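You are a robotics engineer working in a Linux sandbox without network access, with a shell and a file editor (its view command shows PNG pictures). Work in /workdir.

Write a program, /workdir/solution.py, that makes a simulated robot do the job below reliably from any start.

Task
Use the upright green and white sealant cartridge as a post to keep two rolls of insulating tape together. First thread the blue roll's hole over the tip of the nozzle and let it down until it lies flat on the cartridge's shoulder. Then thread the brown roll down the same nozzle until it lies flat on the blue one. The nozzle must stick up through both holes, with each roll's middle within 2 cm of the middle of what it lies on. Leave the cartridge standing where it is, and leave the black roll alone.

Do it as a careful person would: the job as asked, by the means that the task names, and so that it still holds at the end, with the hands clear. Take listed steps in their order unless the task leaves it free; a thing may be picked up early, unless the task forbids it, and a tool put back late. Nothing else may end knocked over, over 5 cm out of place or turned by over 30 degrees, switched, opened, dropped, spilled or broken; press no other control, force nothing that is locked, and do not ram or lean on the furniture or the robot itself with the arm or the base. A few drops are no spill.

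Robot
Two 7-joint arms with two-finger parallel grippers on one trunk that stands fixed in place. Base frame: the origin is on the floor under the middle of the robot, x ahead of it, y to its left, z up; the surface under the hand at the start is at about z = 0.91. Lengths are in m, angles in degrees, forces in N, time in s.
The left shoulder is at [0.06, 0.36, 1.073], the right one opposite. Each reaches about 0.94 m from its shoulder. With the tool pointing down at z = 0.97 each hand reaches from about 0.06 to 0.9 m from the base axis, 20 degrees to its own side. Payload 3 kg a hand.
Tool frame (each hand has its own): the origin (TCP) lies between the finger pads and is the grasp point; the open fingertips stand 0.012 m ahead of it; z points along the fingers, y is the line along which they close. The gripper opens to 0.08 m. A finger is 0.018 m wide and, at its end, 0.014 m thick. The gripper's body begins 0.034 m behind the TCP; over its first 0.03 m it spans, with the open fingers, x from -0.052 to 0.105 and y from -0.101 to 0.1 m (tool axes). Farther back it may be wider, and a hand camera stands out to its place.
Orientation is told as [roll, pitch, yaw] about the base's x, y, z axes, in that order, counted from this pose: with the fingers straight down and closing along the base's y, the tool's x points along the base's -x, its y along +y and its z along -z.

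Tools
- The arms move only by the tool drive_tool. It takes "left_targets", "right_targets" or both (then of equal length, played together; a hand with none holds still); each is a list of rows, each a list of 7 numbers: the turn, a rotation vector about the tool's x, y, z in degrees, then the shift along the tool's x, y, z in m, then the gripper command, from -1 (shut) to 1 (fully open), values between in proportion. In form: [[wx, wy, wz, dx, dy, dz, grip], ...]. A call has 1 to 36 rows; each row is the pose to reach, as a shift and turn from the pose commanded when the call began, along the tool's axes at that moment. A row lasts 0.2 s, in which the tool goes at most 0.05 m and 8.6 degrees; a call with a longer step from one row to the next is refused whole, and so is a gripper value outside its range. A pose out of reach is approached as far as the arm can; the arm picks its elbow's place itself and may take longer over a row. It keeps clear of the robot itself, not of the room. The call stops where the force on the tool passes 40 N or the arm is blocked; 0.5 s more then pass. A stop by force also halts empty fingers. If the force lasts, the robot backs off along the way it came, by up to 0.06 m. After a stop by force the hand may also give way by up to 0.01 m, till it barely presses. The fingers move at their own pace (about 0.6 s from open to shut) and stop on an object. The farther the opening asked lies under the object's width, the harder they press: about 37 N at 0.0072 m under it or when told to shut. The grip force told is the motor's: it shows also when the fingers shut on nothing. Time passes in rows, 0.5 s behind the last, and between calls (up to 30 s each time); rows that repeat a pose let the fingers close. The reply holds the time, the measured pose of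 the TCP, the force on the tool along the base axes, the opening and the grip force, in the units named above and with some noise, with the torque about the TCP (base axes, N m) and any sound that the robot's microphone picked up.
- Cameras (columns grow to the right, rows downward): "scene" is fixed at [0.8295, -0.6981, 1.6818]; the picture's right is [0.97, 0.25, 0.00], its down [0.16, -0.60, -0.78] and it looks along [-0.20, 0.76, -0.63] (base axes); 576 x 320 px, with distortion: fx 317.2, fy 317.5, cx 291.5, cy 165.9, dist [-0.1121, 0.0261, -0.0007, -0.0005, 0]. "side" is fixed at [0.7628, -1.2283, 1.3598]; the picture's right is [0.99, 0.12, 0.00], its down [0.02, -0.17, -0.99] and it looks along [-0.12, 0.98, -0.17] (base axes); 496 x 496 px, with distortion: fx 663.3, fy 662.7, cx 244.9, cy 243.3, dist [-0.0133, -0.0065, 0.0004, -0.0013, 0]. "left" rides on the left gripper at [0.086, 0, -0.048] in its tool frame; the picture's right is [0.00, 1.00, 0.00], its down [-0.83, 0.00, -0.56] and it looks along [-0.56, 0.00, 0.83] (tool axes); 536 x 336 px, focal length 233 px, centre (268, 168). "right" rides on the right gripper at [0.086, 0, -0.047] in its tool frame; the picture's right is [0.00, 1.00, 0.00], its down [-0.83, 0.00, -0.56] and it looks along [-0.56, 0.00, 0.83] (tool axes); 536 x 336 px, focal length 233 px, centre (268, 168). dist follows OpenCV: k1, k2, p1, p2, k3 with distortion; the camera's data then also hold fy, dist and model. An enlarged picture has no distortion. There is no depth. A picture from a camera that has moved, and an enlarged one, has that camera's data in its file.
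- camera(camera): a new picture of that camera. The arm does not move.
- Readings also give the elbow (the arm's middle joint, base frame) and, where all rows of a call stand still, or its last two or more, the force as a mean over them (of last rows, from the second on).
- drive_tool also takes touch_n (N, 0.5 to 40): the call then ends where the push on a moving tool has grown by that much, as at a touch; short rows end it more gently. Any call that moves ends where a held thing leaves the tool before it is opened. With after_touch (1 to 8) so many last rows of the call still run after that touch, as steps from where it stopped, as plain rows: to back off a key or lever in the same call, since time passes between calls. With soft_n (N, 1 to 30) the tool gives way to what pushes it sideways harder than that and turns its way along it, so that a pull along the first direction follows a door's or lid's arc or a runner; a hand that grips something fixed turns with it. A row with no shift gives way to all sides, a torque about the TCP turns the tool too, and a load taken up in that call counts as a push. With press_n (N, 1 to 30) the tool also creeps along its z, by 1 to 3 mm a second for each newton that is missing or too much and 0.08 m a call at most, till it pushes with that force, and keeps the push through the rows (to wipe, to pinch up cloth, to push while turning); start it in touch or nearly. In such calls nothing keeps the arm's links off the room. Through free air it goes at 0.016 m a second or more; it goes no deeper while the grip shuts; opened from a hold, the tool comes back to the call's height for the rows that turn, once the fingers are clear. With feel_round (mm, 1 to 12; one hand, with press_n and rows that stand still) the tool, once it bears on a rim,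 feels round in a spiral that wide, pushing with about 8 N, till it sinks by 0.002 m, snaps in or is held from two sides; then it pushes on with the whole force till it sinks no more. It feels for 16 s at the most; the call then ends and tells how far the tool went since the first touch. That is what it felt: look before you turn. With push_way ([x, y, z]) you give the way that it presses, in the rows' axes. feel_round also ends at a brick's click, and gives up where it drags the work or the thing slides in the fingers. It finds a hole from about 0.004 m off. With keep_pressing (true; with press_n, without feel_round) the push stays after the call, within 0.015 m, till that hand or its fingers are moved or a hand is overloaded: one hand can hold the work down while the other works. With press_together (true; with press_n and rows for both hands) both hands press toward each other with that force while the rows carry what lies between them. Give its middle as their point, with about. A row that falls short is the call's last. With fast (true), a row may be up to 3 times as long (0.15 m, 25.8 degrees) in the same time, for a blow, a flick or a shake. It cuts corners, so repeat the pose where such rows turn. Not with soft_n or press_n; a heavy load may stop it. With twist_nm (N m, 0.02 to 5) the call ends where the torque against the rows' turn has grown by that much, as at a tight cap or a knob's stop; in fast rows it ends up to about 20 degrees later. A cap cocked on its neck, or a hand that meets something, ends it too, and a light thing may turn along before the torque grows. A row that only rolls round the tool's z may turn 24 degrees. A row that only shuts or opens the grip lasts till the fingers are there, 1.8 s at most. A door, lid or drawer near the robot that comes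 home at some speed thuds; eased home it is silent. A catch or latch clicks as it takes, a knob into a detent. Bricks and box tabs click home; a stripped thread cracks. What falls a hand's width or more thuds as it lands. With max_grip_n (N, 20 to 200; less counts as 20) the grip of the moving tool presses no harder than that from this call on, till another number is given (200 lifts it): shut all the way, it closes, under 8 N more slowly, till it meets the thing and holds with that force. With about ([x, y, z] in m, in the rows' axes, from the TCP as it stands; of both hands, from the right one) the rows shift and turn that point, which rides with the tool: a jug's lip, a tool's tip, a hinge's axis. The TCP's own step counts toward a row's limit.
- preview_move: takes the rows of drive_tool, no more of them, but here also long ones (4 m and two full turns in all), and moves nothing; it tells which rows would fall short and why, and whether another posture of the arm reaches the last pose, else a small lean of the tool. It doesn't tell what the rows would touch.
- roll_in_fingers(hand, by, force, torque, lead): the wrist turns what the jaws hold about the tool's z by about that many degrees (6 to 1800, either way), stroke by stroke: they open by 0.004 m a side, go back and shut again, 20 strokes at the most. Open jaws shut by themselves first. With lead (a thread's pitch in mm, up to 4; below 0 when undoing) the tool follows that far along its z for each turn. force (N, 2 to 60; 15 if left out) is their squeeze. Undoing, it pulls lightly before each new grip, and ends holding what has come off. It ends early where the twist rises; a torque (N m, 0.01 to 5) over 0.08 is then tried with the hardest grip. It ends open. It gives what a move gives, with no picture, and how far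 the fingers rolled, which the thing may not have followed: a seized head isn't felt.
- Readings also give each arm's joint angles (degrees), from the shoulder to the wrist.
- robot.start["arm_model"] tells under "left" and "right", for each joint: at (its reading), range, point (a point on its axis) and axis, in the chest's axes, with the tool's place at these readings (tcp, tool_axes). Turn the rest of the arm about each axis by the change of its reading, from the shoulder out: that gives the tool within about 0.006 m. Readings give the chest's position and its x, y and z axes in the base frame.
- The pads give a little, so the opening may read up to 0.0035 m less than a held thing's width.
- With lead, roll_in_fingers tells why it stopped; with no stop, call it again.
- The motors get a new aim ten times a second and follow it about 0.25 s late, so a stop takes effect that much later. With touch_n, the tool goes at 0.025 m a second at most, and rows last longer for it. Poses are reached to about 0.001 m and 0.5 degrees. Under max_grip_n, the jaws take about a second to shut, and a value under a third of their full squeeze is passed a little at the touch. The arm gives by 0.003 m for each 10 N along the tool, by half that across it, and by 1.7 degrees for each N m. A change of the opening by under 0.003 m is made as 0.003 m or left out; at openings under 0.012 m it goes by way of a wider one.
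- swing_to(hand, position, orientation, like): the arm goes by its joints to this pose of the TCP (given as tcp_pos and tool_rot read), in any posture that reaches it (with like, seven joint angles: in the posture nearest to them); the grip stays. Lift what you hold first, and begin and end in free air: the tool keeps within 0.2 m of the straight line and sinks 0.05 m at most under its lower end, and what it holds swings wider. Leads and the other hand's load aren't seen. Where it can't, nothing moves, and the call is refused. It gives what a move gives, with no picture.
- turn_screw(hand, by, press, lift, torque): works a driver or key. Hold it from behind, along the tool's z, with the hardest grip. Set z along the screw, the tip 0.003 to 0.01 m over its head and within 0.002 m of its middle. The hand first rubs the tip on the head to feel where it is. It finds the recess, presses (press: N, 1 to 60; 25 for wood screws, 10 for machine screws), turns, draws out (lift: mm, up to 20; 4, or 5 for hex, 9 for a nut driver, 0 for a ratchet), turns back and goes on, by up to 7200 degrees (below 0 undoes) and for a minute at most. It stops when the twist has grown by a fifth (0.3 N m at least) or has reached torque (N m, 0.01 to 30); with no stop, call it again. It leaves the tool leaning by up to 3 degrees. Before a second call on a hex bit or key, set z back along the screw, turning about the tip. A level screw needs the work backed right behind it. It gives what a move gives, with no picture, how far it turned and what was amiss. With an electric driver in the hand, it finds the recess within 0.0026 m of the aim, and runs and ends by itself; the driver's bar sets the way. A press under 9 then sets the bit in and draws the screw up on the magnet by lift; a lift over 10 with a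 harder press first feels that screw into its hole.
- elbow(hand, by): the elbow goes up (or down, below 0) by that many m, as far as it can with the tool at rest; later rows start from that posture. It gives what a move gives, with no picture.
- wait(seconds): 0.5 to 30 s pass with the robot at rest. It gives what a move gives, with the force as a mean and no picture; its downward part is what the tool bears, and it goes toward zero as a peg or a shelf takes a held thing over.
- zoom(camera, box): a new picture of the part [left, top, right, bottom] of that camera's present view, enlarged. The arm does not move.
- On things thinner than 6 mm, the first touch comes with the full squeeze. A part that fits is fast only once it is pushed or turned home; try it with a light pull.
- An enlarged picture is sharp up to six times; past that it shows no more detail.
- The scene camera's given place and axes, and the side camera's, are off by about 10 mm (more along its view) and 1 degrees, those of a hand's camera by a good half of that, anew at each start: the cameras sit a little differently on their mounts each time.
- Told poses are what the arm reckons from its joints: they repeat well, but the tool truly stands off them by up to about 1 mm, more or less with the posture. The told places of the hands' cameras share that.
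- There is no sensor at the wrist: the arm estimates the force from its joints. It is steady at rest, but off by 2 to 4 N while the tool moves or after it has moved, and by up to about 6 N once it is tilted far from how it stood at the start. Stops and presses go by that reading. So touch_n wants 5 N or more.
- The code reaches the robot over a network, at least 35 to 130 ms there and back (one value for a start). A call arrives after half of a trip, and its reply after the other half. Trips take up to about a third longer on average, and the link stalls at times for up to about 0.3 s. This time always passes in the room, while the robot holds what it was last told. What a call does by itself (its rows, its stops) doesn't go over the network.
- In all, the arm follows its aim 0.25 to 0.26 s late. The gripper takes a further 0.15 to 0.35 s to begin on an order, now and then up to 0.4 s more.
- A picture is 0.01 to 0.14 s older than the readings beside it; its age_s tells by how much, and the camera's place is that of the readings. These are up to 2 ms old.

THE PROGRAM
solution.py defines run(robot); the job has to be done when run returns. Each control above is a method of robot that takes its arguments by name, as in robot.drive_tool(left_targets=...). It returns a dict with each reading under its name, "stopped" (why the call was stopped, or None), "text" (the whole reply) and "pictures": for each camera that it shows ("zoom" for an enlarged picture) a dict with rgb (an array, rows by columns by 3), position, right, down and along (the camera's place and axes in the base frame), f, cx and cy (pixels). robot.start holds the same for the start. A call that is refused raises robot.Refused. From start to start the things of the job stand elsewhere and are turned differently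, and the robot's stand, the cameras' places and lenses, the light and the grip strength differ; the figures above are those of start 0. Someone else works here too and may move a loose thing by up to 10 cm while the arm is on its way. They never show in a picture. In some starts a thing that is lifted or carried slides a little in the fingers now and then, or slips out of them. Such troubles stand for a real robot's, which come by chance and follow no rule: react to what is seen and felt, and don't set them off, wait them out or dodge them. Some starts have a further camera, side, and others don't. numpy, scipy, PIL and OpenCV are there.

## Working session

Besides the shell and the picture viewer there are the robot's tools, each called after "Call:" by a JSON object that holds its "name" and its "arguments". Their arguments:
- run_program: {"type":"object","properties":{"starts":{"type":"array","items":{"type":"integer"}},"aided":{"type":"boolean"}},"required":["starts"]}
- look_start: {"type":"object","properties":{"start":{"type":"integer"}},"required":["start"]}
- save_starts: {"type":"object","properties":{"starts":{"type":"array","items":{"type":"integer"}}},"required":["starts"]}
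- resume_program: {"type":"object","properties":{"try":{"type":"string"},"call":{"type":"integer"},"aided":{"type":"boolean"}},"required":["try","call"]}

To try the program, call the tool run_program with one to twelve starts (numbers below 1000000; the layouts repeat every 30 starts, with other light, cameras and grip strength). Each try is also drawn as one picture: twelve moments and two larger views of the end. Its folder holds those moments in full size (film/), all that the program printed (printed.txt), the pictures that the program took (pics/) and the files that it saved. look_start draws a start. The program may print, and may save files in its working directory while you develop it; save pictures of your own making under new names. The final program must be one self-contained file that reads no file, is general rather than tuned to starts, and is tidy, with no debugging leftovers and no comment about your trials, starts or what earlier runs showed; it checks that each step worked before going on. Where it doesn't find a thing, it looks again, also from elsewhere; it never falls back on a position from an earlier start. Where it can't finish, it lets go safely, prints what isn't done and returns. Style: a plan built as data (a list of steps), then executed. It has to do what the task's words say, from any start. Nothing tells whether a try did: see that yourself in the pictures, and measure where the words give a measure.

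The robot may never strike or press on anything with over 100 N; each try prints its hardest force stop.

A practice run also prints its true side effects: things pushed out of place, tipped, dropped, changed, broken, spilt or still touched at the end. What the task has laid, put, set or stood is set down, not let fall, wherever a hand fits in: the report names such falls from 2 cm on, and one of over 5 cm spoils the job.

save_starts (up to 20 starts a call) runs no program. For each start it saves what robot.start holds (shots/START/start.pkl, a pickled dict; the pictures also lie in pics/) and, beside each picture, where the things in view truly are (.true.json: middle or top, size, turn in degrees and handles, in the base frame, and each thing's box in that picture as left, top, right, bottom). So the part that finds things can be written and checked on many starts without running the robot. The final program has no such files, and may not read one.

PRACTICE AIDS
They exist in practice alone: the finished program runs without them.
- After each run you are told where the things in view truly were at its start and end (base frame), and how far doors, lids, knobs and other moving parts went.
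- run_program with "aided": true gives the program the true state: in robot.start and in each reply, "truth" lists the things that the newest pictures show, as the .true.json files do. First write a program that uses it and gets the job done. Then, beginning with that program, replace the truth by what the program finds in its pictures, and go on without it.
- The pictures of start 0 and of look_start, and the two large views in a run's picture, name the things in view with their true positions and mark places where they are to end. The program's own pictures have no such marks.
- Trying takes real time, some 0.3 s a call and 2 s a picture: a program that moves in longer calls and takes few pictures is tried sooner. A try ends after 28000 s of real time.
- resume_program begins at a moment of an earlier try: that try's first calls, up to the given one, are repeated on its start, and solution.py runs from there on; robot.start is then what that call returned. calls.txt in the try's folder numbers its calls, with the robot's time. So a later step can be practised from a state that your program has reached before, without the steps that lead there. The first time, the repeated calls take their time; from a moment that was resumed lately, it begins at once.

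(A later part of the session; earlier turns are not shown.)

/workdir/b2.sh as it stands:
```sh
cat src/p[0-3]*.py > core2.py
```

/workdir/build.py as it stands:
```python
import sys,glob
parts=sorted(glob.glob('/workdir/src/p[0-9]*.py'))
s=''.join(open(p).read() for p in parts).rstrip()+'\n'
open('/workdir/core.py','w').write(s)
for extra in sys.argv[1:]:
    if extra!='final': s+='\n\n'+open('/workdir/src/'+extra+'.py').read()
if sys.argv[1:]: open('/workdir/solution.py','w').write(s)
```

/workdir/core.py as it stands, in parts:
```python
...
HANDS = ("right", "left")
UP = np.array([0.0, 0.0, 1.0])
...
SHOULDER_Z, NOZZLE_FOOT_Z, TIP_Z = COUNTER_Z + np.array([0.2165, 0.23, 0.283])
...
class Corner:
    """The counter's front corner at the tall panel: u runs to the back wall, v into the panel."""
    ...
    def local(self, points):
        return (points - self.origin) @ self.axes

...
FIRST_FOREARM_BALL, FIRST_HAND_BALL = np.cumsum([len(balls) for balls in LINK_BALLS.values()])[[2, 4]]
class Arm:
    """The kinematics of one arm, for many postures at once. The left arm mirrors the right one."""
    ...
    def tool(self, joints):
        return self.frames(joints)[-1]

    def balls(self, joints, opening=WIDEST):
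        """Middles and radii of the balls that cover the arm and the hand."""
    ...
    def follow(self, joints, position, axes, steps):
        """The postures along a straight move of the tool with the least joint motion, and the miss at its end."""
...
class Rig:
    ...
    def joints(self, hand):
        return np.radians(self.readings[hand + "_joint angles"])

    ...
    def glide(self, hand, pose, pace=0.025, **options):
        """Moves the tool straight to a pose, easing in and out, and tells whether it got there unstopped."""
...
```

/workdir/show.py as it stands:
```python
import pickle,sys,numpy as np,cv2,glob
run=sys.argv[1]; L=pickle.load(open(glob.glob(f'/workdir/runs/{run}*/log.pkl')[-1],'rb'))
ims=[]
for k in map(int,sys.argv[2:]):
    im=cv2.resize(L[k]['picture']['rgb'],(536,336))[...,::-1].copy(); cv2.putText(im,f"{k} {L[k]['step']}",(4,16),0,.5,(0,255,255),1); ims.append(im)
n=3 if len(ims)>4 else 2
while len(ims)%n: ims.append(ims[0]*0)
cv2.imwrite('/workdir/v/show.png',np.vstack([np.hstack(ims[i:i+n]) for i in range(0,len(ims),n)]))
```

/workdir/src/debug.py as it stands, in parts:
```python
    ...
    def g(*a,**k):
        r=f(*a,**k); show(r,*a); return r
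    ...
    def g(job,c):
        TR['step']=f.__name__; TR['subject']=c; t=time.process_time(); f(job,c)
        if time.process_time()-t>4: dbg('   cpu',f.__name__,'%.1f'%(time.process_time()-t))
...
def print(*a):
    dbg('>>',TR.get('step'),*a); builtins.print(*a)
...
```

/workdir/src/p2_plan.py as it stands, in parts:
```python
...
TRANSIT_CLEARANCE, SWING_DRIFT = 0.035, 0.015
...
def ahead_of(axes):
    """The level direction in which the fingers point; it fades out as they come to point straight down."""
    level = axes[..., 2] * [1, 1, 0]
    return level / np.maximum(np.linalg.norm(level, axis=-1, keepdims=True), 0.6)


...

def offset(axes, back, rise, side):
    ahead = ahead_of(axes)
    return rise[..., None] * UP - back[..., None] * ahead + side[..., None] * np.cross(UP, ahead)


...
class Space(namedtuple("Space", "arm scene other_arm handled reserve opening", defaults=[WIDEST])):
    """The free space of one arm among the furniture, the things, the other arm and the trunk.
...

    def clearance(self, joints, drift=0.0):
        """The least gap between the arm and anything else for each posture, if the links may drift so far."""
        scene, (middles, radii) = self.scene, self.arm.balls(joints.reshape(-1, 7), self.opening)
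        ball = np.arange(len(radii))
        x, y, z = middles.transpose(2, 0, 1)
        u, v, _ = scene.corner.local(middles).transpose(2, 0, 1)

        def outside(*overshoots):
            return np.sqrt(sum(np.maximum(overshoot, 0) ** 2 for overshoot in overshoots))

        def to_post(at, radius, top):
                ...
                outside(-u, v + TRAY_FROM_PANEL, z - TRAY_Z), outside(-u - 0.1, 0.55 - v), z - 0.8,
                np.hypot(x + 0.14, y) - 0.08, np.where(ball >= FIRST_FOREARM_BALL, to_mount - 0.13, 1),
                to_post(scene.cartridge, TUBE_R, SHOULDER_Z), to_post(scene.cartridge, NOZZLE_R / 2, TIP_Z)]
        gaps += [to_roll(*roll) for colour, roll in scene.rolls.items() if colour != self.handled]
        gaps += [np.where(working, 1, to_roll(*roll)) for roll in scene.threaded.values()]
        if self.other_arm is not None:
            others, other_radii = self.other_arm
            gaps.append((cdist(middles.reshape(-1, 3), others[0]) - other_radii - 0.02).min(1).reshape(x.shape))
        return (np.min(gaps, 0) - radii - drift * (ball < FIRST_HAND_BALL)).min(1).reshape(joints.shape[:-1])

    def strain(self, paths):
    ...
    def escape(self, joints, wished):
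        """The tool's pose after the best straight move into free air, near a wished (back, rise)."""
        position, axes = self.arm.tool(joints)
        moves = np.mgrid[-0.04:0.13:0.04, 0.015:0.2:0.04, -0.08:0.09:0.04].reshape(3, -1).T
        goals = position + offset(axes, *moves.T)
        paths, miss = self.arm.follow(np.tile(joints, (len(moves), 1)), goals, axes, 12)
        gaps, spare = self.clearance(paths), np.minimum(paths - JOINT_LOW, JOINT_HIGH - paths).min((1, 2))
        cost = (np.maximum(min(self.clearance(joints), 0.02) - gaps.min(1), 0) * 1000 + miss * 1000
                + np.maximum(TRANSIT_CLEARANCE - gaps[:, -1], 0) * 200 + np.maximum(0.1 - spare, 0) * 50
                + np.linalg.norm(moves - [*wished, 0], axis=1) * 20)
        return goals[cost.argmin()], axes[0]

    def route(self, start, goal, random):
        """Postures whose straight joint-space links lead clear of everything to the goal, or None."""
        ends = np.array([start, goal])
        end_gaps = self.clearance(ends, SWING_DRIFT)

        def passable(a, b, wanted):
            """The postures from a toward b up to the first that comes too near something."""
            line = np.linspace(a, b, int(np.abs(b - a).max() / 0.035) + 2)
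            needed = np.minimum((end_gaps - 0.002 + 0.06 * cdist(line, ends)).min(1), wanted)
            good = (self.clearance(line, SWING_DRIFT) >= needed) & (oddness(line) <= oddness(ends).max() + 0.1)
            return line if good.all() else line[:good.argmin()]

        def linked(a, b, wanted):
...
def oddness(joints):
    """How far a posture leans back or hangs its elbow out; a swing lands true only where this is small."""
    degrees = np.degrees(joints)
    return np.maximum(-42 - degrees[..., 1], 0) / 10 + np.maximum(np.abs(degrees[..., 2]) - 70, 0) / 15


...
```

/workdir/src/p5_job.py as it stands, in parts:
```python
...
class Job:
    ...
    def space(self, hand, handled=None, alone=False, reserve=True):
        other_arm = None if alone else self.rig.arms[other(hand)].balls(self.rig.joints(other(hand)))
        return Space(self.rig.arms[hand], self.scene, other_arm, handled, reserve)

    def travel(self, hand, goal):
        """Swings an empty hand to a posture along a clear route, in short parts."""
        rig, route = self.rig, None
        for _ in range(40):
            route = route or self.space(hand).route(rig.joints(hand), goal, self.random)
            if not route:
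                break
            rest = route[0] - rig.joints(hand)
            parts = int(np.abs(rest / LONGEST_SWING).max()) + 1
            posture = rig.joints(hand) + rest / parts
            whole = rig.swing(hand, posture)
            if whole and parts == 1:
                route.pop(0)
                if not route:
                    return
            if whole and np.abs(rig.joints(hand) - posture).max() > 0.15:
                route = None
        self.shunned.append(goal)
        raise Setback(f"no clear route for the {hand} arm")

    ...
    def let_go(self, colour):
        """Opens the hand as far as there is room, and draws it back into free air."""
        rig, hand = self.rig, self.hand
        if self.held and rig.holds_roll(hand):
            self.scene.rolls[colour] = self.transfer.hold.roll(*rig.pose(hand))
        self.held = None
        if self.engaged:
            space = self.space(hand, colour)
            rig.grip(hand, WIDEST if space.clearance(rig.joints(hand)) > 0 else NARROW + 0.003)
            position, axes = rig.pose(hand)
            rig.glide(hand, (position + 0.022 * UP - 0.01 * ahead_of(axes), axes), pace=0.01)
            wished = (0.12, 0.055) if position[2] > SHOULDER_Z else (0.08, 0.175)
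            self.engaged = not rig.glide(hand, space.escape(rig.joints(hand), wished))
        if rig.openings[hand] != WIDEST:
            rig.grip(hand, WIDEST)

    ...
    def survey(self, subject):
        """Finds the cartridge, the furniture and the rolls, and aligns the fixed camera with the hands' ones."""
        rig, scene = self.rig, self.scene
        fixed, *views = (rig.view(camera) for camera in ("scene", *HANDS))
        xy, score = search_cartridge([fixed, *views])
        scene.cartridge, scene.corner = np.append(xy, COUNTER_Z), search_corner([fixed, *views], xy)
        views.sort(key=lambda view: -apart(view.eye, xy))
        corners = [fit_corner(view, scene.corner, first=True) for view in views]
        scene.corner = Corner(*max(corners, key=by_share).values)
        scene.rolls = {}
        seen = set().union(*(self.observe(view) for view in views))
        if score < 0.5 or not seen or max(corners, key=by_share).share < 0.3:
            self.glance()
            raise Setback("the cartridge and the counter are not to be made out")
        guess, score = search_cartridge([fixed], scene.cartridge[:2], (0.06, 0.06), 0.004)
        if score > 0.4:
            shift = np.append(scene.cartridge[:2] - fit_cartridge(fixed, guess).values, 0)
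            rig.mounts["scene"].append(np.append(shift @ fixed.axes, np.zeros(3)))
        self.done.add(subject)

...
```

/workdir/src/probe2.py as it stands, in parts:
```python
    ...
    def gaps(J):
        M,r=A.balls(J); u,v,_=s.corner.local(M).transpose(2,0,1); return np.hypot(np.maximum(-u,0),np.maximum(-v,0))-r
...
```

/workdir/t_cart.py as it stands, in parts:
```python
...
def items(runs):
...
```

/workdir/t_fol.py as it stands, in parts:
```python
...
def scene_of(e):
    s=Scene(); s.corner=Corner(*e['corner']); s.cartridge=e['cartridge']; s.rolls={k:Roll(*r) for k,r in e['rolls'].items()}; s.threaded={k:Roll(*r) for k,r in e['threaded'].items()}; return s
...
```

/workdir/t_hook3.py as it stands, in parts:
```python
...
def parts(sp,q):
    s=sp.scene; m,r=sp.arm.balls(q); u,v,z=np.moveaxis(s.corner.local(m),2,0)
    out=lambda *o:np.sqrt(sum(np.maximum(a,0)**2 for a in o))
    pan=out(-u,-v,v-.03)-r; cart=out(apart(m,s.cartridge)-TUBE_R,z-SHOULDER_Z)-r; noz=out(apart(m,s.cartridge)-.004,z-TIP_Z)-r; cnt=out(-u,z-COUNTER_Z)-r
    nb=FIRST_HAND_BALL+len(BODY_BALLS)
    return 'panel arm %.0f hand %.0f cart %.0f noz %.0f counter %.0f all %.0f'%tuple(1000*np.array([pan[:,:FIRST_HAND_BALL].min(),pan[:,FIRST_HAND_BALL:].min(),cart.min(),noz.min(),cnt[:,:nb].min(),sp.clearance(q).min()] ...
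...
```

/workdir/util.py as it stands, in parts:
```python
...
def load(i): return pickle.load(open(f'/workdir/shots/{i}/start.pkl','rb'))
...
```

```bash
cd /workdir && grep -v "mount\|lying" runs/027_start66/debug.txt | cut -c1-200 | head -50; echo; grep -v "mount\|lying" runs/027_start216/debug.txt | cut -c1-200 | head -50
```

```text
 pic0 scene survey t=0.0
 pic1 right survey t=0.0
 pic2 left survey t=0.0
     corner 0.65 [400.1 217.2  -0.7] gaps [328.2 237.9]
     corner 0.85 [389.2 215.6  -0.2] gaps [319.5 238.7]
     cart 0.86 [1.2 5.6]
     cart 0.62 [-4.4 -1.2]
     cart 0.79 [ 1.2 18.4]
PLAN l29 cost 38.1 -65>-110 RELAY slide [80.9 -0.5 92. ] n=7 foot [0. 0.] lean 0 entry [ 59.   73.9 -91.4  63.7 105.1  95.2  97.6]
   cpu choose 111.6
   drift [ 70.7  20.6 -63.4  40.1  61.5  90.9  88.9] [-4.3 -1.   8.4 -1.  -4.4 -0.8  0.9]
   drift [ 59.   73.9 -91.4  63.7 105.1  95.2  97.6] [-0.  -4.9  7.1  0.2 -7.6 -4.1 -0.9]
 pic3 left approach t=53.5
     roll blue [-1.6  0.5  0.5] 0/0
     cart 0.80 [-0.2 -0.1]
     corner 0.56 [389.3 215.6   0.2] gaps [324.5 256.7]
 pic4 left approach t=55.3
     roll blue [-1.3  0.9  0.5] 0/0
     cart 0.76 [-0.3  0.2]
 pic5 left approach t=56.6
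     roll blue [-0.2  0.1  0.5] 0/0
 pic6 scene approach t=56.6
     cart 0.77 [-4.4 -1.3]
  grip 0.080 t=62.6 w 79.9 F 0.0 z 931.3 [-1.6  0.4  0.1] [-1.6  0.3  0.1] gap 8.3
 pic7 left inspect t=65.7
     roll blue [-1.5  1.9  0.5] 0/0
     cart 0.33 [0.9 0.2]
     corner 0.58 [388.4 215.5   0.2] gaps [323.5 256.2]
PLAN r52 cost 25.1 85>115 post n=9 foot [  9.  -18.2] lean 0 entry [ 0.7 38.2 13.3 62.2 44.6 70.3 93.3]
   cpu choose 5.2
   drift [ 86.5  28.3 -86.9  40.7 121.8 104.4  59.9] [-1.5 -2.9  8.7 -0.8 -7.8 -2.4 -0.4]
   drift [ 83.1  15.6 -57.7  30.1 109.5 108.8  51.6] [ 2.4  2.1 -9.7 -0.6  7.4  1.7  1. ]
   drift [ 84.5 -10.5 -51.1  24.9  91.8 132.7  55.5] [-0.2 -3.1  8.8  3.6 -9.9 -2.  -1.6]
 pic8 right approach t=98.1
     roll blue [1.2 0.8 0.5] 0/0
     cart 0.66 [ 1.1 -0.6]
 pic9 right approach t=100.6
     roll blue [-0.   0.5  0.5] 0/0
     cart 0.69 [ 1. -0.]
     corner 0.89 [395.3 214.5   0.3] gaps [329.7 256.1]
 pic10 right approach t=102.7
     roll blue [-0.1  0.1  0.5] 0/0
   cpu approach 6.3
  grip 0.056 t=107.3 w 66.6 F 37.4 z 924.8 [-2.   0.3  0.8] [-2.   0.6  0.4] gap 3.9
 pic11 right carry t=108.4
     HOLD 0.93 [ 1.7  0.  -4.9] 50.2 err [-0.4 -0.3  1.1] 2/0
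 pic12 right thread t=110.5
     HOLD 0.91 [ 1.5  0.1 -4.8] 50.2 err [0.5 0.2 1. ] 1/1
     cart 0.80 [-0.2 -0.2]
 pic13 right thread t=114.8

 pic0 scene survey t=0.0
 pic1 right survey t=0.0
 pic2 left survey t=0.0
     corner 0.56 [379.4 214.1   0.2] gaps [311.1 238.9]
     corner 0.89 [380.8 213.4  -0.5] gaps [309.8 235. ]
     cart 0.60 [-11.    5.1]
     cart 0.79 [-8.5 -2.7]
     cart 0.68 [21.9 14.3]
PLAN l29 cost 36.5 -65>-110 RELAY slide [79.1 -0.9 92. ] n=7 foot [0. 0.] lean 0 entry [ 63.6  69.  -86.6  69.7  98.1  91.8  95.4]
   cpu choose 115.1
   drift [ 63.6  69.  -86.6  69.7  98.1  91.8  95.4] [-0.8 -4.5  6.1 -0.5 -6.6 -3.8  0.3]
 pic3 left approach t=47.0
     search blue 1.00 [-1.  -0.9  0.5] 0/0
     roll blue [-1.  -0.9  0.5] 0/0
     cart 0.60 [-1.1 -0.7]
     corner 0.36 [390.5 213.5   0.3] gaps [326.9 255.6]
>> approach Setback: the way on is not clear
PLAN l29 cost 39.6 -68>-112 RELAY slide [78.4 -0.5 92. ] n=7 foot [0. 0.] lean 0 entry [ 58.3  74.1 -91.5  62.2 105.7  96.5  96.2]
   cpu choose 68.9
 pic4 left approach t=79.1
     roll blue [-0.8 -0.8  0.5] 0/0
     cart 0.56 [-1.1 -1.1]
     corner 0.56 [390.8 213.5   0.4] gaps [327.8 256.7]
 pic5 left approach t=80.8
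     roll blue [-0.2 -0.5  0.5] 0/0
     cart 0.71 [-0.  -1.7]
     corner 0.90 [394.2 213.5   0.6] gaps [330.9 258.1]
 pic6 left approach t=82.1
     roll blue [0.2 0.5 0.5] 0/0
 pic7 scene approach t=82.1
     cart 0.63 [-8.3 -2.7]
  grip 0.080 t=88.5 w 80.1 F 0.0 z 931.8 [ 0.3 -0.6  1.2] [ 0.3 -0.5  1.2] gap 8.9
 pic8 left inspect t=90.9
     roll blue [ 0.5 -0.9  0.5] 0/0
     cart 0.60 [-0.1 -1.1]
PLAN r52 cost 23.7 100>115 post n=9 foot [  9.  -18.2] lean 0 entry [-3.  55.8 30.9 52.9 28.  72.7 86.6]
   cpu choose 6.5
 pic9 right approach t=126.3
     roll blue [0.4 1.3 0.5] 0/0
     cart 0.81 [0.4 0.3]
     corner 0.94 [394.6 219.3  -0. ] gaps [328.6 260.4]
 pic10 right approach t=128.0
     roll blue [0.6 0.2 0.5] 0/0
     cart 0.56 [ 0.4 -0.7]
     corner 0.95 [397.3 220.2  -0.2] gaps [329.9 260. ]
 pic11 right approach t=129.3
     roll blue [ 0.9 -0.2  0.5] 0/0
     cart 0.74 [1.8 0.1]
   cpu approach 4.9
  grip 0.056 t=132.9 w 66.5 F 31.4 z 924.9 [-1.5 -3.2  1.4] [-1.  -2.9  1.9] gap 6.6
```

```bash
cd /workdir && export OMP_NUM_THREADS=1 && cat > t_19.py <<'E'
from t_hook3 import *
import pickle
L=pickle.load(open('runs/027_start19/log.pkl','rb')); e=L[3]
import t_fol
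s=t_fol.scene_of(e); A=Arm('left'); q0=e['joints']['left']; print(np.degrees(q0),A.tool(q0)[0]*1000)
goal=np.radians([-30.8,-30.8,3.5,107.6,1.6,100.6,15.3])
for c in (s.corner,Corner(.443,.165,-.008)):
    s.corner=c; sp=Space(A,s,None,None,True); print(c.pose*[1000,1000,57.3])
    for t in np.linspace(0,.5,11):
        q=q0+t*(goal-q0); m,r=A.balls(q); u,v,z=c.local(m[0]).T
        pan=np.sqrt(np.maximum(-u,0)**2+np.maximum(-v,0)**2+np.maximum(v-.03,0)**2)-r; k=pan.argmin()
        print('  %.2f'%t,np.degrees(q[0]).round(),'%.0f'%(pan[k]*1000),k,FIRST_HAND_BALL,m[0,k]*1000)
E
python3 t_19.py; python3 show.py 027_start19 0 1 2 3; cat runs/027_start19/calls.txt | head; ls runs/027_start19/film
```

```text
[  8.4 -26.6   6.9 105.3   3.2 101.1  15.3] [[ 423.1  238.  1340.1]]
[463.  156.9  -0.7]
  0.00 8.0 7 28 29 [ 423.1  238.2 1532.1]
  0.05 6.0 4 32 29 [ 428.9  182.5 1465.8]
  0.10 4.0 1 32 29 [ 434.   197.  1466.4]
  0.15 3.0 3 41 29 [ 440.   203.6 1406.1]
  0.20 1.0 11 41 29 [ 444.4  218.4 1406.7]
  0.25 -1.0 23 41 29 [ 448.2  233.4 1407.3]
  0.30 -3.0 37 41 29 [ 451.5  248.4 1407.9]
  0.35 -5.0 51 41 29 [ 454.2  263.5 1408.5]
  0.40 -7.0 66 34 29 [ 455.9  278.6 1437.1]
  0.45 -9.0 81 34 29 [ 457.3  293.8 1437.6]
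  0.50 -11.0 94 23 29 [ 348.5  290.1 1550.7]
[443.  165.   -0.5]
  0.00 8.0 -10 28 29 [ 423.1  238.2 1532.1]
  0.05 6.0 -16 32 29 [ 428.9  182.5 1465.8]
  0.10 4.0 -21 32 29 [ 434.   197.  1466.4]
  0.15 3.0 -17 41 29 [ 440.   203.6 1406.1]
  0.20 1.0 -3 41 29 [ 444.4  218.4 1406.7]
  0.25 -1.0 12 34 29 [ 447.9  233.4 1435.3]
  0.30 -3.0 27 34 29 [ 451.1  248.4 1435.9]
  0.35 -5.0 43 34 29 [ 453.8  263.5 1436.5]
  0.40 -7.0 58 34 29 [ 455.9  278.6 1437.1]
  0.45 -9.0 68 23 29 [ 347.2  279.  1550.4]
  0.50 -11.0 74 23 29 [ 348.5  290.1 1550.7]
1 0.0 s camera
2 0.1 s camera
3 0.2 s camera
4 1.6 s camera
5 32.6 s swing_to
6 64.0 s swing_to
7 65.6 s swing_to
8 67.2 s swing_to
9 68.7 s swing_to
10 70.2 s swing_to
00_0s.png
01_33s.png
02_64s.png
03_77s.png
04_77s.png
05_95s.png
06_101s.png
07_109s.png
08_117s.png
09_138s.png
10_148s.png
11_165s.png
```

View /workdir/runs/027_start19/film.png

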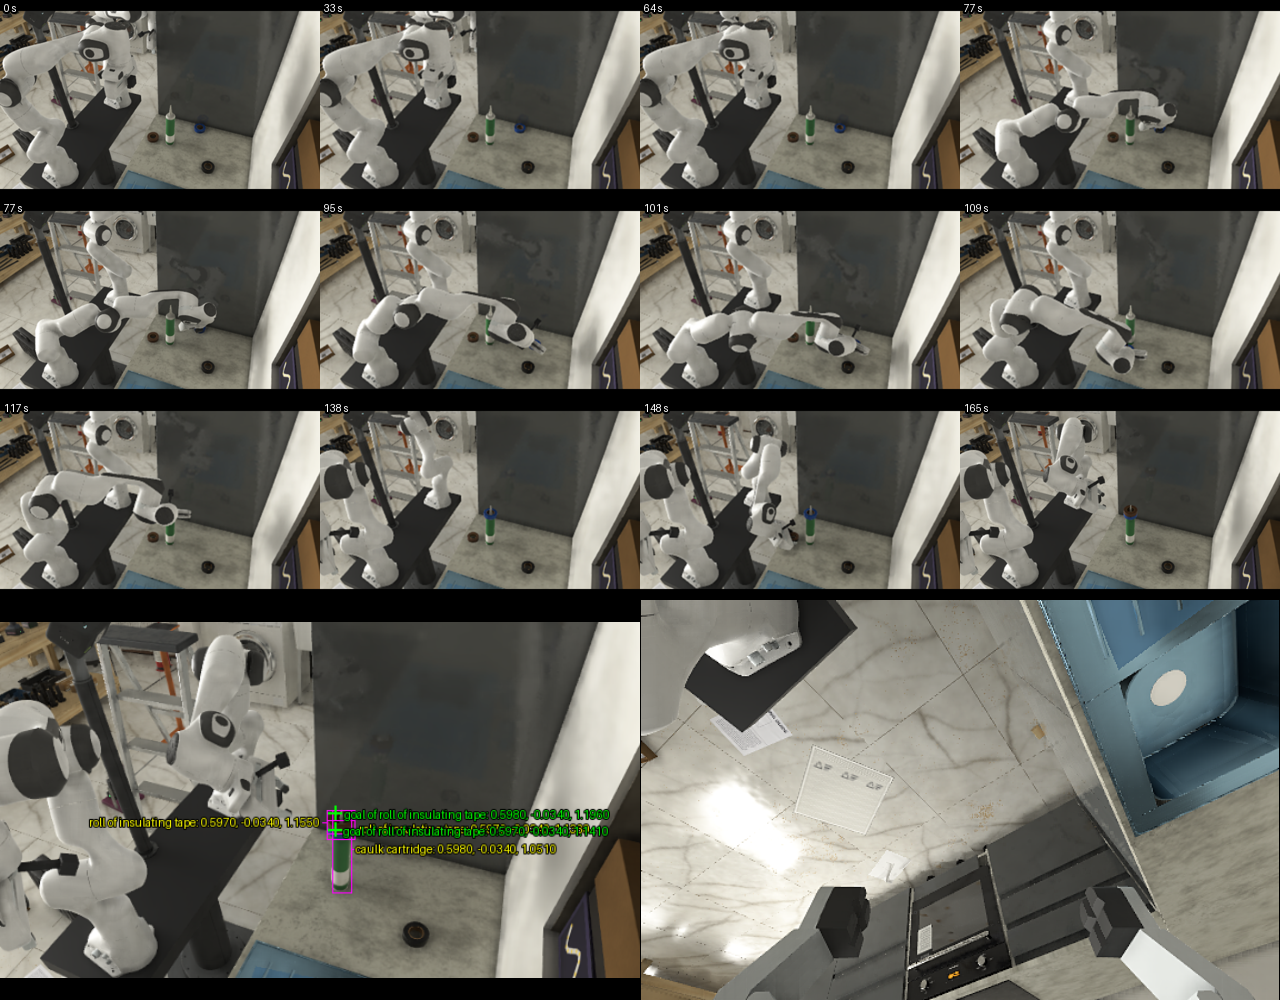

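```bash
cd /workdir && export OMP_NUM_THREADS=1 && cat > t_sur.py <<'E'
import glob,re,numpy as np,collections
np.set_printoptions(precision=1,suppress=True,linewidth=200)
S=collections.defaultdict(list); N=collections.defaultdict(list)
for d in sorted(glob.glob('runs/02[0-7]_*/debug.txt')):
    n=int(re.search(r'start(\d+)',d).group(1)); fits=[]
    for l in open(d):
        m=re.match(r'\s+corner ([\d.]+) \[([^]]*)\]',l)
        if m: fits.append([float(m.group(1))]+[float(x) for x in m.group(2).split()])
    txt=open(d).read().split('PLAN')[0]
    k=min(len(re.findall(r'corner [\d.]+ \[',txt.split('cart ')[0])),2)
    if n in [a for a,_ in S[n%30]]: continue
    S[n%30].append((n,np.array(fits[:k]))); late=[f[1:] for f in fits[k:] if f[0]>.8]
    if late: N[n%30].append(np.median(late,0))
E={'best':[],'mean':[]}
for l in sorted(S):
    ref=np.mean([f[1:] for _,F in S[l] for f in F if f[0]>.5]+N[l]*2,0); c,s=np.cos(np.radians(ref[2])),np.sin(np.radians(ref[2])); R=np.array([[c,-s,0],[s,c,0],[0,0,1]])
    line='%2d %s'%(l,ref)
    for n,F in S[l]:
        b=F[F[:,0].argmax(),1:]; g=F[F[:,0]>.7*F[:,0].max()]; m=g[:,1:].mean(0)
        E['best'].append((b-ref)@R); E['mean'].append((m-ref)@R); line+=' | %d '%n+' '.join('%.2f%s'%(f[0],((f[1:]-ref)@R)[:2].round()) for f in F)
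    print(line)
for k,e in E.items(): e=np.array(e); print(k,e.std(0),np.abs(e).max(0))
E
python3 t_sur.py
```

```text
 0 [437.6 163.2  -0.3] | 210 1.00[-3. -1.] 0.83[ 8. -1.]
 1 [391.8 214.7  -0.2] | 211 0.75[8. 1.] 0.97[-3. -1.]
 2 [199.3 513.4  -0.5] | 212 0.95[-3. -1.] 0.71[8. 0.]
 3 [293.9 115.8  -0.4] | 213 0.96[ 1. -3.]
 4 [497.2 316.2  -0.2] | 4 0.75[9. 1.] 0.73[ 0. -3.] | 214 0.77[ 1. 13.] 0.68[-1. -5.]
 5 [490.9 213.   -0.1] | 5 0.85[-5. -2.] 0.88[7. 6.] | 215 0.85[-7. -3.] 0.95[-3. -9.]
 6 [394.1 214.7  -0.3] | 6 0.82[ 6. -0.] 0.88[-0. -3.] | 36 0.57[7. 1.] 0.93[-7.  0.] | 66 0.64[6. 2.] 0.85[-5.  1.] | 126 0.72[ 4. -1.] 0.96[-12.   0.] | 96 0.62[9. 3.] 0.89[ 1. -3.] | 216 0.57[-15.  -1.] 0.89[-13.  -1.]
 7 [336.6  64.6  -0. ] | 7 0.87[4. 0.] | 217 0.92[-5.  0.]
 8 [445.1 464.9  -0.3] | 8 0.78[5. 6.] 0.74[ 5. -1.] | 218 0.92[-9. -0.] 0.51[ 4. -2.]
 9 [396.4 213.8   0.2] | 9 0.49[-2. -1.] 0.80[ 7. -1.] | 219 0.71[7. 0.] 0.83[-3.  1.]
10 [655.8 266.3  -0.3] | 10 0.65[-2. -2.] 0.88[ 1. -6.] | 220 0.77[-1.  2.] 0.76[10.  7.]
11 [492.8 315.3  -0.1] | 11 0.78[-2.  2.] 0.52[ 3. -1.] | 221 0.68[1. 0.] 1.00[-5.  6.]
12 [640.4 -56.4 -44.8] | 12 0.74[-15.  -6.] 0.89[11.  4.] | 222 0.70[-7. -2.] 0.86[-3.  3.]
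13 [295.3 112.2   0.2] | 13 0.89[2. 2.] | 223 0.80[-1.  3.]
14 [550.  263.2  -0.4] | 14 0.87[ 7. -2.] 0.73[-5. -1.]
15 [442.1 263.6  -0.1] | 15 0.86[-8.  2.] 0.61[13. -2.]
16 [762.3 213.7  -0.9] | 16 0.81[-8. -5.] 0.51[ 7. -0.]
17 [394.4 213.2   0.2] | 17 0.69[ 0. -2.] 0.82[-3.  4.]
18 [788.8  82.  -45. ] | 18 0.82[9. 2.] 0.70[ 5. 10.]
19 [446.7 162.3  -0.4] | 19 0.87[17. -5.] 0.84[-4.  0.] | 49 0.89[1. 1.] 0.76[ 7. -3.] | 79 0.91[ 1. -6.] 0.86[-2.  2.]
20 [393.8 212.4   0. ] | 20 0.62[-0. -0.] 0.88[-5.  5.] | 200 0.75[9. 2.] 0.91[-1.  1.]
21 [394.5 215.2  -0.2] | 21 0.49[11.  0.] 0.87[ 2. -4.] | 201 0.78[ 7. -1.] 0.86[-2. -1.]
22 [495.6 411.5  -0.2] | 22 0.79[-4. -5.] 0.60[7. 5.] | 202 0.78[-2. -6.] 0.65[0. 1.]
23 [441.3 164.9  -0. ] | 23 0.84[6. 1.] 0.60[7. 2.] | 203 0.47[-11.  -3.] 0.92[-8. -2.]
24 [337.6 639.1  44.7] | 24 0.89[-8. -2.] 0.58[-1. -2.] | 204 0.67[-0.  4.] 0.60[ 7. -1.]
25 [ 575.3 -343.2  -45.1] | 25 0.80[-4. -0.] | 205 0.86[6. 1.]
26 [443.  163.7  -0.2] | 26 0.57[ 4. -0.] 0.95[-7.  6.] | 206 0.53[-6. -4.] 0.92[-2.  1.]
27 [653.  213.8  -0.7] | 27 0.93[1. 0.] 0.62[-0.  4.] | 207 0.76[-3. -5.] 0.53[ 1. -1.]
28 [642.1 214.9   0. ] | 28 0.51[-2. -3.] 0.87[5. 4.] | 58 0.84[11. -1.] 0.96[-4.  5.] | 208 0.82[-5.  3.] 0.51[-6. -2.]
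29 [749.9 213.2  -1. ] | 29 0.52[23.  4.] 0.92[-2. -3.] | 209 0.65[-11.  -1.] 0.93[-10.  -0.]
best [5.8 3.9 0.4] [16.7 12.8  0.9]
mean [4.7 2.7 0.3] [13.3  6.1  0.8]
```

```bash
cd /workdir && export OMP_NUM_THREADS=1 && python3 - <<'E'
def sub(path, a, b, n=1):
    s=open(path).read(); assert s.count(a)==n,(path,a,s.count(a)); open(path,'w').write(s.replace(a,b))
P='src/p2_plan.py'
sub(P,'''    def clearance(self, joints, drift=0.0):
        """The least gap between the arm and anything else for each posture, if the links may drift so far."""
''','''    def gaps(self, joints):
        """For each posture the least gap to anything else, of the arm's links and of the hand."""
''')
sub(P,'''        return (np.min(gaps, 0) - radii - drift * (ball < FIRST_HAND_BALL)).min(1).reshape(joints.shape[:-1])
''','''        return np.minimum.reduceat(np.min(gaps, 0) - radii, [0, FIRST_HAND_BALL], 1).reshape(*joints.shape[:-1], 2)

    def clearance(self, joints, drift=0.0):
        """The least gap for each posture, if the links may drift so far."""
        return (self.gaps(joints) - [drift, 0]).min(-1)
''')
sub(P,'''        """The tool's pose after the best straight move into free air, near a wished (back, rise)."""
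        position, axes = self.arm.tool(joints)
        moves = np.mgrid[-0.04:0.13:0.04, 0.015:0.2:0.04, -0.08:0.09:0.04].reshape(3, -1).T
        goals = position + offset(axes, *moves.T)
        paths, miss = self.arm.follow(np.tile(joints, (len(moves), 1)), goals, axes, 12)
''','''        """The tool's pose after the best straight move into free air, near a wished shift and never downward."""
        position, axes = self.arm.tool(joints)
        detours = 0.04 * np.mgrid[-3:4, -3:4, -4:3].reshape(3, -1).T
        detours = detours[(wished + detours)[:, 2] >= 0]
        goals = position + wished + detours
        paths, miss = self.arm.follow(np.tile(joints, (len(goals), 1)), goals, axes, 12)
''')
sub(P,'''np.linalg.norm(moves - [*wished, 0], axis=1) * 20)''','''np.linalg.norm(detours, axis=1) * 20)''')
sub(P,'''        end_gaps = self.clearance(ends, SWING_DRIFT)
''','''        end_gaps = self.gaps(ends)
''')
sub(P,'''            needed = np.minimum((end_gaps - 0.002 + 0.06 * cdist(line, ends)).min(1), wanted)
            good = (self.clearance(line, SWING_DRIFT) >= needed) & (oddness(line) <= oddness(ends).max() + 0.1)
''','''            near_ends = (end_gaps - 0.002 + 0.06 * cdist(line, ends)[..., None]).min(1)
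            good = ((self.gaps(line) >= np.minimum(near_ends, [wanted + SWING_DRIFT, wanted])).all(1)
                    & (oddness(line) <= oddness(ends).max() + 0.1))
''')
sub(P,'''def offset(axes, back, rise, side):
    ahead = ahead_of(axes)
    return rise[..., None] * UP - back[..., None] * ahead + side[..., None] * np.cross(UP, ahead)
''','''def offset(axes, back, rise, side=0.0):
    ahead, (back, rise, side) = ahead_of(axes), (np.expand_dims(length, -1) for length in (back, rise, side))
    return rise * UP - back * ahead + side * np.cross(UP, ahead)
''')
P='src/p5_job.py'
sub(P,'''        """Swings an empty hand to a posture along a clear route, in short parts."""
        rig, route = self.rig, None
''','''        """Swings an empty hand to a posture along a clear route, in short parts. A hand near something backs off."""
        rig, route = self.rig, None
        if self.space(hand).clearance(rig.joints(hand)) < TRANSIT_CLEARANCE - 0.005:
            rig.glide(hand, self.space(hand).escape(rig.joints(hand), np.zeros(3)), pace=0.015)
''')
sub(P,'''            rig.glide(hand, (position + 0.022 * UP - 0.01 * ahead_of(axes), axes), pace=0.01)
            wished = (0.12, 0.055) if position[2] > SHOULDER_Z else (0.08, 0.175)
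''','''            rig.glide(hand, (position + offset(axes, 0.01, 0.022), axes), pace=0.01)
            wished = offset(axes, 0.12, 0.055) if position[2] > SHOULDER_Z else offset(axes, 0.08, 0.175)
''')
sub(P,'''        scene.corner = Corner(*max(corners, key=by_share).values)
''','''        best_share = max(corners, key=by_share).share
        scene.corner = Corner(*np.mean([pose for pose, share in corners if share >= 0.7 * best_share], 0))
''')
sub(P,'''or max(corners, key=by_share).share < 0.3:''','''or best_share < 0.3:''')
E
sh b2.sh; cat t_rt.py; cat > t_st.py <<'E'
from t_plan import *
import pickle,glob,t_fol
for d in sorted(glob.glob('runs/02[5-7]_*')+glob.glob('runs/021_*')+glob.glob('runs/022_*')):
    L=pickle.load(open(d+'/log.pkl','rb')); e=L[3]; s=t_fol.scene_of(e); Q=L[0]['joints']; line=''
    for h in HANDS:
        o=[k for k in HANDS if k!=h][0]; A=Arm(h); sp=Space(A,s,Arm(o).balls(Q[o]),None,True); g=sp.gaps(Q[h])
        if g.min()<.03:
            t=time.time(); p,R=sp.escape(Q[h],np.zeros(3)); P,_=A.follow(Q[h],p,R,12)
            line+=' %s %s move %s -> min %.0f end %s %.1fs'%(h,g*1000,(p-A.tool(Q[h])[0][0])*1000,sp.clearance(P).min()*1000,sp.gaps(P[0,-1])*1000,time.time()-t)
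    if line: print(d[5:],line)
E
python3 t_st.py
```

```text
from t_fol import *
import time,core_old
cases=[]
for run,k,h in(('022_start36',-1,'left'),('022_start66',3,'left'),('022_start66',5,'left'),('022_start79',3,'right'),('022_start79',11,'right'),('022_start49',3,'right'),('022_start22',3,'left'),('020_start11',3,'left'),('020_start7',3,'right'),('022_start28',3,'left')):
    L=pickle.load(open('runs/%s/log.pkl'%run,'rb')); e=L[k]; s=scene_of(e); o='left' if h=='right' else 'right'
    q=e['joints'][h]; sp=Space(Arm(h),s,Arm(o).balls(e['joints'][o]),None,True)
    P=np.radians([[turn,-35,0,110,0,100,np.degrees(q[6])] for turn in(-50,-70,-90,-30)]); goal=P[np.minimum(sp.clearance(P),.1).argmax()]
    out=[]
    for seed in range(4):
        t=time.time(); r=sp.route(q,goal,np.random.default_rng(seed))
        if r:
            R=np.array([q]+r); line=np.concatenate([np.linspace(a,b,30) for a,b in zip(R,R[1:])])
            out.append('n%d len %.1f gap %.0f %.1fs'%(len(r),np.linalg.norm(np.diff(R,axis=0),axis=1).sum(),sp.clearance(line).min()*1000,time.time()-t))
        else: out.append('NONE %.1fs'%(time.time()-t))
    t=time.time(); r=core_old.Space(core_old.Arm(h),*sp[1:]).route(q,goal)
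    print(run,k,'gap %.0f'%(sp.clearance(q)*1000),out,'old',r and (len(r),np.linalg.norm(np.diff([q]+r,axis=0),axis=1).sum().round(1)),'%.1f'%(time.time()-t))
021_start19  left [-5.  -3.1] move [-40.  40.   0.] -> min -0 end [50.8 39. ] 0.2s
021_start26  left [ 9.2 12.4] move [-40.   0.   0.] -> min 11 end [39.5 47.6] 0.1s
022_start49  left [ 7.8 11.8] move [-40.   0.   0.] -> min 11 end [46.6 45.2] 0.1s
022_start79  left [-1.5 -5.4] move [-40.  40.   0.] -> min -2 end [53.5 38. ] 0.1s
025_start203  left [-4.4  3.6] move [-40.   0.   0.] -> min -2 end [32.1 35.8] 0.1s
025_start210  left [2.3 5.8] move [-40.   0.   0.] -> min 6 end [42.3 45.8] 0.1s
026_start215  left [4.5 8.2] move [-40.   0.   0.] -> min 8 end [44.5 48.2] 0.1s
026_start221  left [3.  6.6] move [-40.   0.   0.] -> min 6 end [43.  46.6] 0.1s
027_start19  left [7.2 9.9] move [-40.   0.   0.] -> min 9 end [37.3 45.2] 0.1s
027_start221  left [3.1 6.6] move [-40.   0.   0.] -> min 6 end [43.1 46.6] 0.1s
```

```bash
cd /workdir && python3 build.py debug
```

```text
(no output)
```

Call:
{"name": "run_program", "arguments": {"starts": [224,225,226,227,228,229,246,259,251,242,247,276], "aided": false}}

```text
start 224: the program ran to its end; ended at 79 s after 56 calls; force stops 0; side effects: none; picture: runs/028_start224/film.png
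truly, at the start (base frame, m): roll of insulating tape middle [0.711, 0.189, 0.919], turned 116.0 degrees; caulk cartridge middle [0.862, 0.117, 1.051], turned 3.0 degrees; roll of insulating tape middle [0.809, -0.12, 0.919], turned 158.0 degrees
truly, at the end (base frame, m): roll of insulating tape middle [0.863, 0.117, 1.136], turned 97.0 degrees; caulk cartridge middle [0.862, 0.117, 1.051], turned 3.0 degrees; roll of insulating tape middle [0.86, 0.118, 1.155], turned -154.0 degrees; roll of insulating tape middle [0.85, 0.013, 0.919], turned -90.0 degrees
Done: both rolls lie on the cartridge, with the nozzle through their holes.

start 225: the program ran to its end; ended at 77 s after 57 calls; force stops 0; side effects: none; picture: runs/028_start225/film.png
truly, at the start (base frame, m): roll of insulating tape middle [0.635, 0.081, 0.919], turned -152.0 degrees; caulk cartridge middle [0.891, 0.14, 1.051], turned 113.0 degrees; roll of insulating tape middle [0.528, -0.139, 0.919], turned 172.0 degrees
truly, at the end (base frame, m): roll of insulating tape middle [0.892, 0.14, 1.136], turned 174.0 degrees; caulk cartridge middle [0.891, 0.14, 1.051], turned 113.0 degrees; roll of insulating tape middle [0.89, 0.14, 1.155], turned -117.0 degrees; roll of insulating tape middle [0.878, -0.03, 0.919], turned -90.0 degrees
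Done: both rolls lie on the cartridge, with the nozzle through their holes.

start 226: the program ran to its end; ended at 153 s after 89 calls; force stops 0; side effects: none; picture: runs/028_start226/film.png
truly, at the start (base frame, m): roll of insulating tape middle [0.904, 0.084, 0.919], turned -146.0 degrees; caulk cartridge middle [0.886, -0.063, 1.051], turned 6.0 degrees; roll of insulating tape middle [0.798, -0.043, 0.919], turned 139.0 degrees
truly, at the end (base frame, m): roll of insulating tape middle [0.886, -0.063, 1.136], turned -137.0 degrees; caulk cartridge middle [0.886, -0.063, 1.051], turned 6.0 degrees; roll of insulating tape middle [0.886, -0.063, 1.155], turned 144.0 degrees; roll of insulating tape middle [1.05, -0.125, 0.919], turned -90.0 degrees
Setback: the blue roll slipped out of the fingers
Setback: the blue roll slipped out of the fingers
Done: both rolls lie on the cartridge, with the nozzle through their holes.

start 227: the program ran to its end; ended at 150 s after 101 calls; force stops 0; side effects: none; picture: runs/028_start227/film.png
truly, at the start (base frame, m): roll of insulating tape middle [0.857, 0.035, 0.919], turned 22.0 degrees; caulk cartridge middle [0.661, 0.036, 1.051], turned -18.0 degrees; roll of insulating tape middle [0.631, -0.077, 0.919], turned -45.0 degrees
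truly, at the end (base frame, m): roll of insulating tape middle [0.661, 0.035, 1.136], turned 149.0 degrees; caulk cartridge middle [0.661, 0.036, 1.051], turned -19.0 degrees; roll of insulating tape middle [0.661, 0.036, 1.155], turned -53.0 degrees; roll of insulating tape middle [0.886, -0.08, 0.919], turned -90.0 degrees
Setback: the blue roll does not sit properly in the fingers
Setback: the blue roll slipped out of the fingers
Setback: the blue roll slipped out of the fingers
Done: both rolls lie on the cartridge, with the nozzle through their holes.

start 228: the program ran to its end; ended at 91 s after 67 calls; force stops 0; side effects: none; picture: runs/028_start228/film.png
truly, at the start (base frame, m): roll of insulating tape middle [0.787, 0.011, 0.919], turned 7.0 degrees; caulk cartridge middle [0.877, -0.109, 1.051], turned -92.0 degrees; roll of insulating tape middle [0.63, -0.186, 0.919], turned -89.0 degrees
truly, at the end (base frame, m): roll of insulating tape middle [0.876, -0.109, 1.136], turned -15.0 degrees; caulk cartridge middle [0.877, -0.109, 1.051], turned -92.0 degrees; roll of insulating tape middle [0.876, -0.109, 1.155], turned -45.0 degrees; roll of insulating tape middle [0.828, -0.303, 0.919], turned -135.0 degrees
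Setback: the brown roll slipped out of the fingers
Done: both rolls lie on the cartridge, with the nozzle through their holes.

start 229: the program ran to its end; ended at 147 s after 81 calls; force stops 0; side effects: none; picture: runs/028_start229/film.png
truly, at the start (base frame, m): roll of insulating tape middle [0.735, 0.123, 0.919], turned -128.0 degrees; caulk cartridge middle [0.598, -0.034, 1.051], turned 163.0 degrees; roll of insulating tape middle [0.496, -0.038, 0.919], turned -64.0 degrees
truly, at the end (base frame, m): roll of insulating tape middle [0.597, -0.034, 1.136], turned -113.0 degrees; caulk cartridge middle [0.598, -0.034, 1.051], turned 163.0 degrees; roll of insulating tape middle [0.598, -0.032, 1.155], turned -77.0 degrees
Done: both rolls lie on the cartridge, with the nozzle through their holes.

start 246: the program ran to its end; ended at 163 s after 93 calls; force stops 0; side effects: none; picture: runs/028_start246/film.png
truly, at the start (base frame, m): roll of insulating tape middle [0.881, 0.048, 0.919], turned 33.0 degrees; caulk cartridge middle [0.671, -0.04, 1.051], turned 56.0 degrees; roll of insulating tape middle [0.591, -0.183, 0.919], turned 89.0 degrees
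truly, at the end (base frame, m): roll of insulating tape middle [0.672, -0.04, 1.136], turned 31.0 degrees; caulk cartridge middle [0.671, -0.04, 1.051], turned 56.0 degrees; roll of insulating tape middle [0.672, -0.04, 1.155], turned 141.0 degrees
Done: both rolls lie on the cartridge, with the nozzle through their holes.

start 259: the program ran to its end; ended at 185 s after 87 calls; force stops 0; side effects: none; picture: runs/028_start259/film.png
truly, at the start (base frame, m): roll of insulating tape middle [0.735, 0.123, 0.919], turned -128.0 degrees; caulk cartridge middle [0.598, -0.034, 1.051], turned 163.0 degrees; roll of insulating tape middle [0.496, -0.038, 0.919], turned -64.0 degrees
truly, at the end (base frame, m): roll of insulating tape middle [0.598, -0.033, 1.136], turned -155.0 degrees; caulk cartridge middle [0.598, -0.034, 1.051], turned 164.0 degrees; roll of insulating tape middle [0.597, -0.034, 1.155], turned -74.0 degrees
Setback: the blue roll lies differently now
Done: both rolls lie on the cartridge, with the nozzle through their holes.

start 251: the program ran to its end; ended at 90 s after 67 calls; force stops 0; side effects: none; picture: runs/028_start251/film.png
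truly, at the start (base frame, m): roll of insulating tape middle [0.792, 0.141, 0.919], turned 95.0 degrees; caulk cartridge middle [0.895, 0.278, 1.051], turned 143.0 degrees; roll of insulating tape middle [0.655, 0.097, 0.919], turned 127.0 degrees
truly, at the end (base frame, m): roll of insulating tape middle [0.893, 0.274, 1.136], turned 99.0 degrees; caulk cartridge middle [0.895, 0.278, 1.051], turned 143.0 degrees; roll of insulating tape middle [0.892, 0.274, 1.155], turned 112.0 degrees; roll of insulating tape middle [0.958, 0.02, 0.919], turned -90.0 degrees
Setback: the blue roll does not sit properly in the fingers
Done: both rolls lie on the cartridge, with the nozzle through their holes.

start 242: the program ran to its end; ended at 138 s after 95 calls; force stops 0; side effects: none; picture: runs/028_start242/film.png
truly, at the start (base frame, m): roll of insulating tape middle [0.451, 0.443, 0.919], turned -70.0 degrees; caulk cartridge middle [0.359, 0.483, 1.051], turned -39.0 degrees; roll of insulating tape middle [0.246, 0.174, 0.919], turned 31.0 degrees; roll of insulating tape middle [0.446, 0.22, 0.919], turned -90.0 degrees
truly, at the end (base frame, m): roll of insulating tape middle [0.358, 0.481, 1.136], turned -67.0 degrees; caulk cartridge middle [0.359, 0.483, 1.051], turned -39.0 degrees; roll of insulating tape middle [0.359, 0.479, 1.155], turned 0.0 degrees; roll of insulating tape middle [0.446, 0.22, 0.919], turned -90.0 degrees
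Setback: the brown roll slipped out of the fingers
Setback: the brown roll slipped out of the fingers
Setback: the brown roll slipped out of the fingers
Done: both rolls lie on the cartridge, with the nozzle through their holes.

start 247: the program ran to its end; ended at 347 s after 256 calls; force stops 0; side effects: none; picture: runs/028_start247/film.png
truly, at the start (base frame, m): roll of insulating tape middle [0.419, -0.05, 0.919], turned -179.0 degrees; caulk cartridge middle [0.917, -0.196, 1.051], turned 3.0 degrees; roll of insulating tape middle [0.543, -0.292, 0.919], turned 44.0 degrees
truly, at the end (base frame, m): roll of insulating tape middle [0.916, -0.196, 1.136], turned 180.0 degrees; caulk cartridge middle [0.917, -0.196, 1.051], turned 3.0 degrees; roll of insulating tape middle [0.916, -0.195, 1.155], turned 143.0 degrees; roll of insulating tape middle [0.843, -0.23, 0.919], turned -90.0 degrees
Setback: the blue roll slipped out of the fingers
Setback: the brown roll slipped out of the fingers
Setback: the brown roll does not sit properly in the fingers
Setback: the brown roll slipped out of the fingers
Setback: the brown roll slipped out of the fingers
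Setback: the brown roll slipped out of the fingers
Setback: the brown roll slipped out of the fingers
Setback: the brown roll slipped out of the fingers
Setback: the brown roll slipped out of the fingers
Setback: the brown roll slipped out of the fingers
Setback: the brown roll slipped out of the fingers
Setback: the brown roll slipped out of the fingers
Setback: the brown roll does not sit properly in the fingers
Done: both rolls lie on the cartridge, with the nozzle through their holes.

start 276: the program ran to its end; ended at 192 s after 99 calls; force stops 0; side effects: none; picture: runs/028_start276/film.png
truly, at the start (base frame, m): roll of insulating tape middle [0.881, 0.048, 0.919], turned 33.0 degrees; caulk cartridge middle [0.671, -0.04, 1.051], turned 56.0 degrees; roll of insulating tape middle [0.591, -0.183, 0.919], turned 89.0 degrees
truly, at the end (base frame, m): roll of insulating tape middle [0.672, -0.04, 1.136], turned 54.0 degrees; caulk cartridge middle [0.671, -0.04, 1.051], turned 56.0 degrees; roll of insulating tape middle [0.672, -0.041, 1.155], turned 114.0 degrees
Setback: the brown roll slipped out of the fingers
Done: both rolls lie on the cartridge, with the nozzle through their holes.
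```

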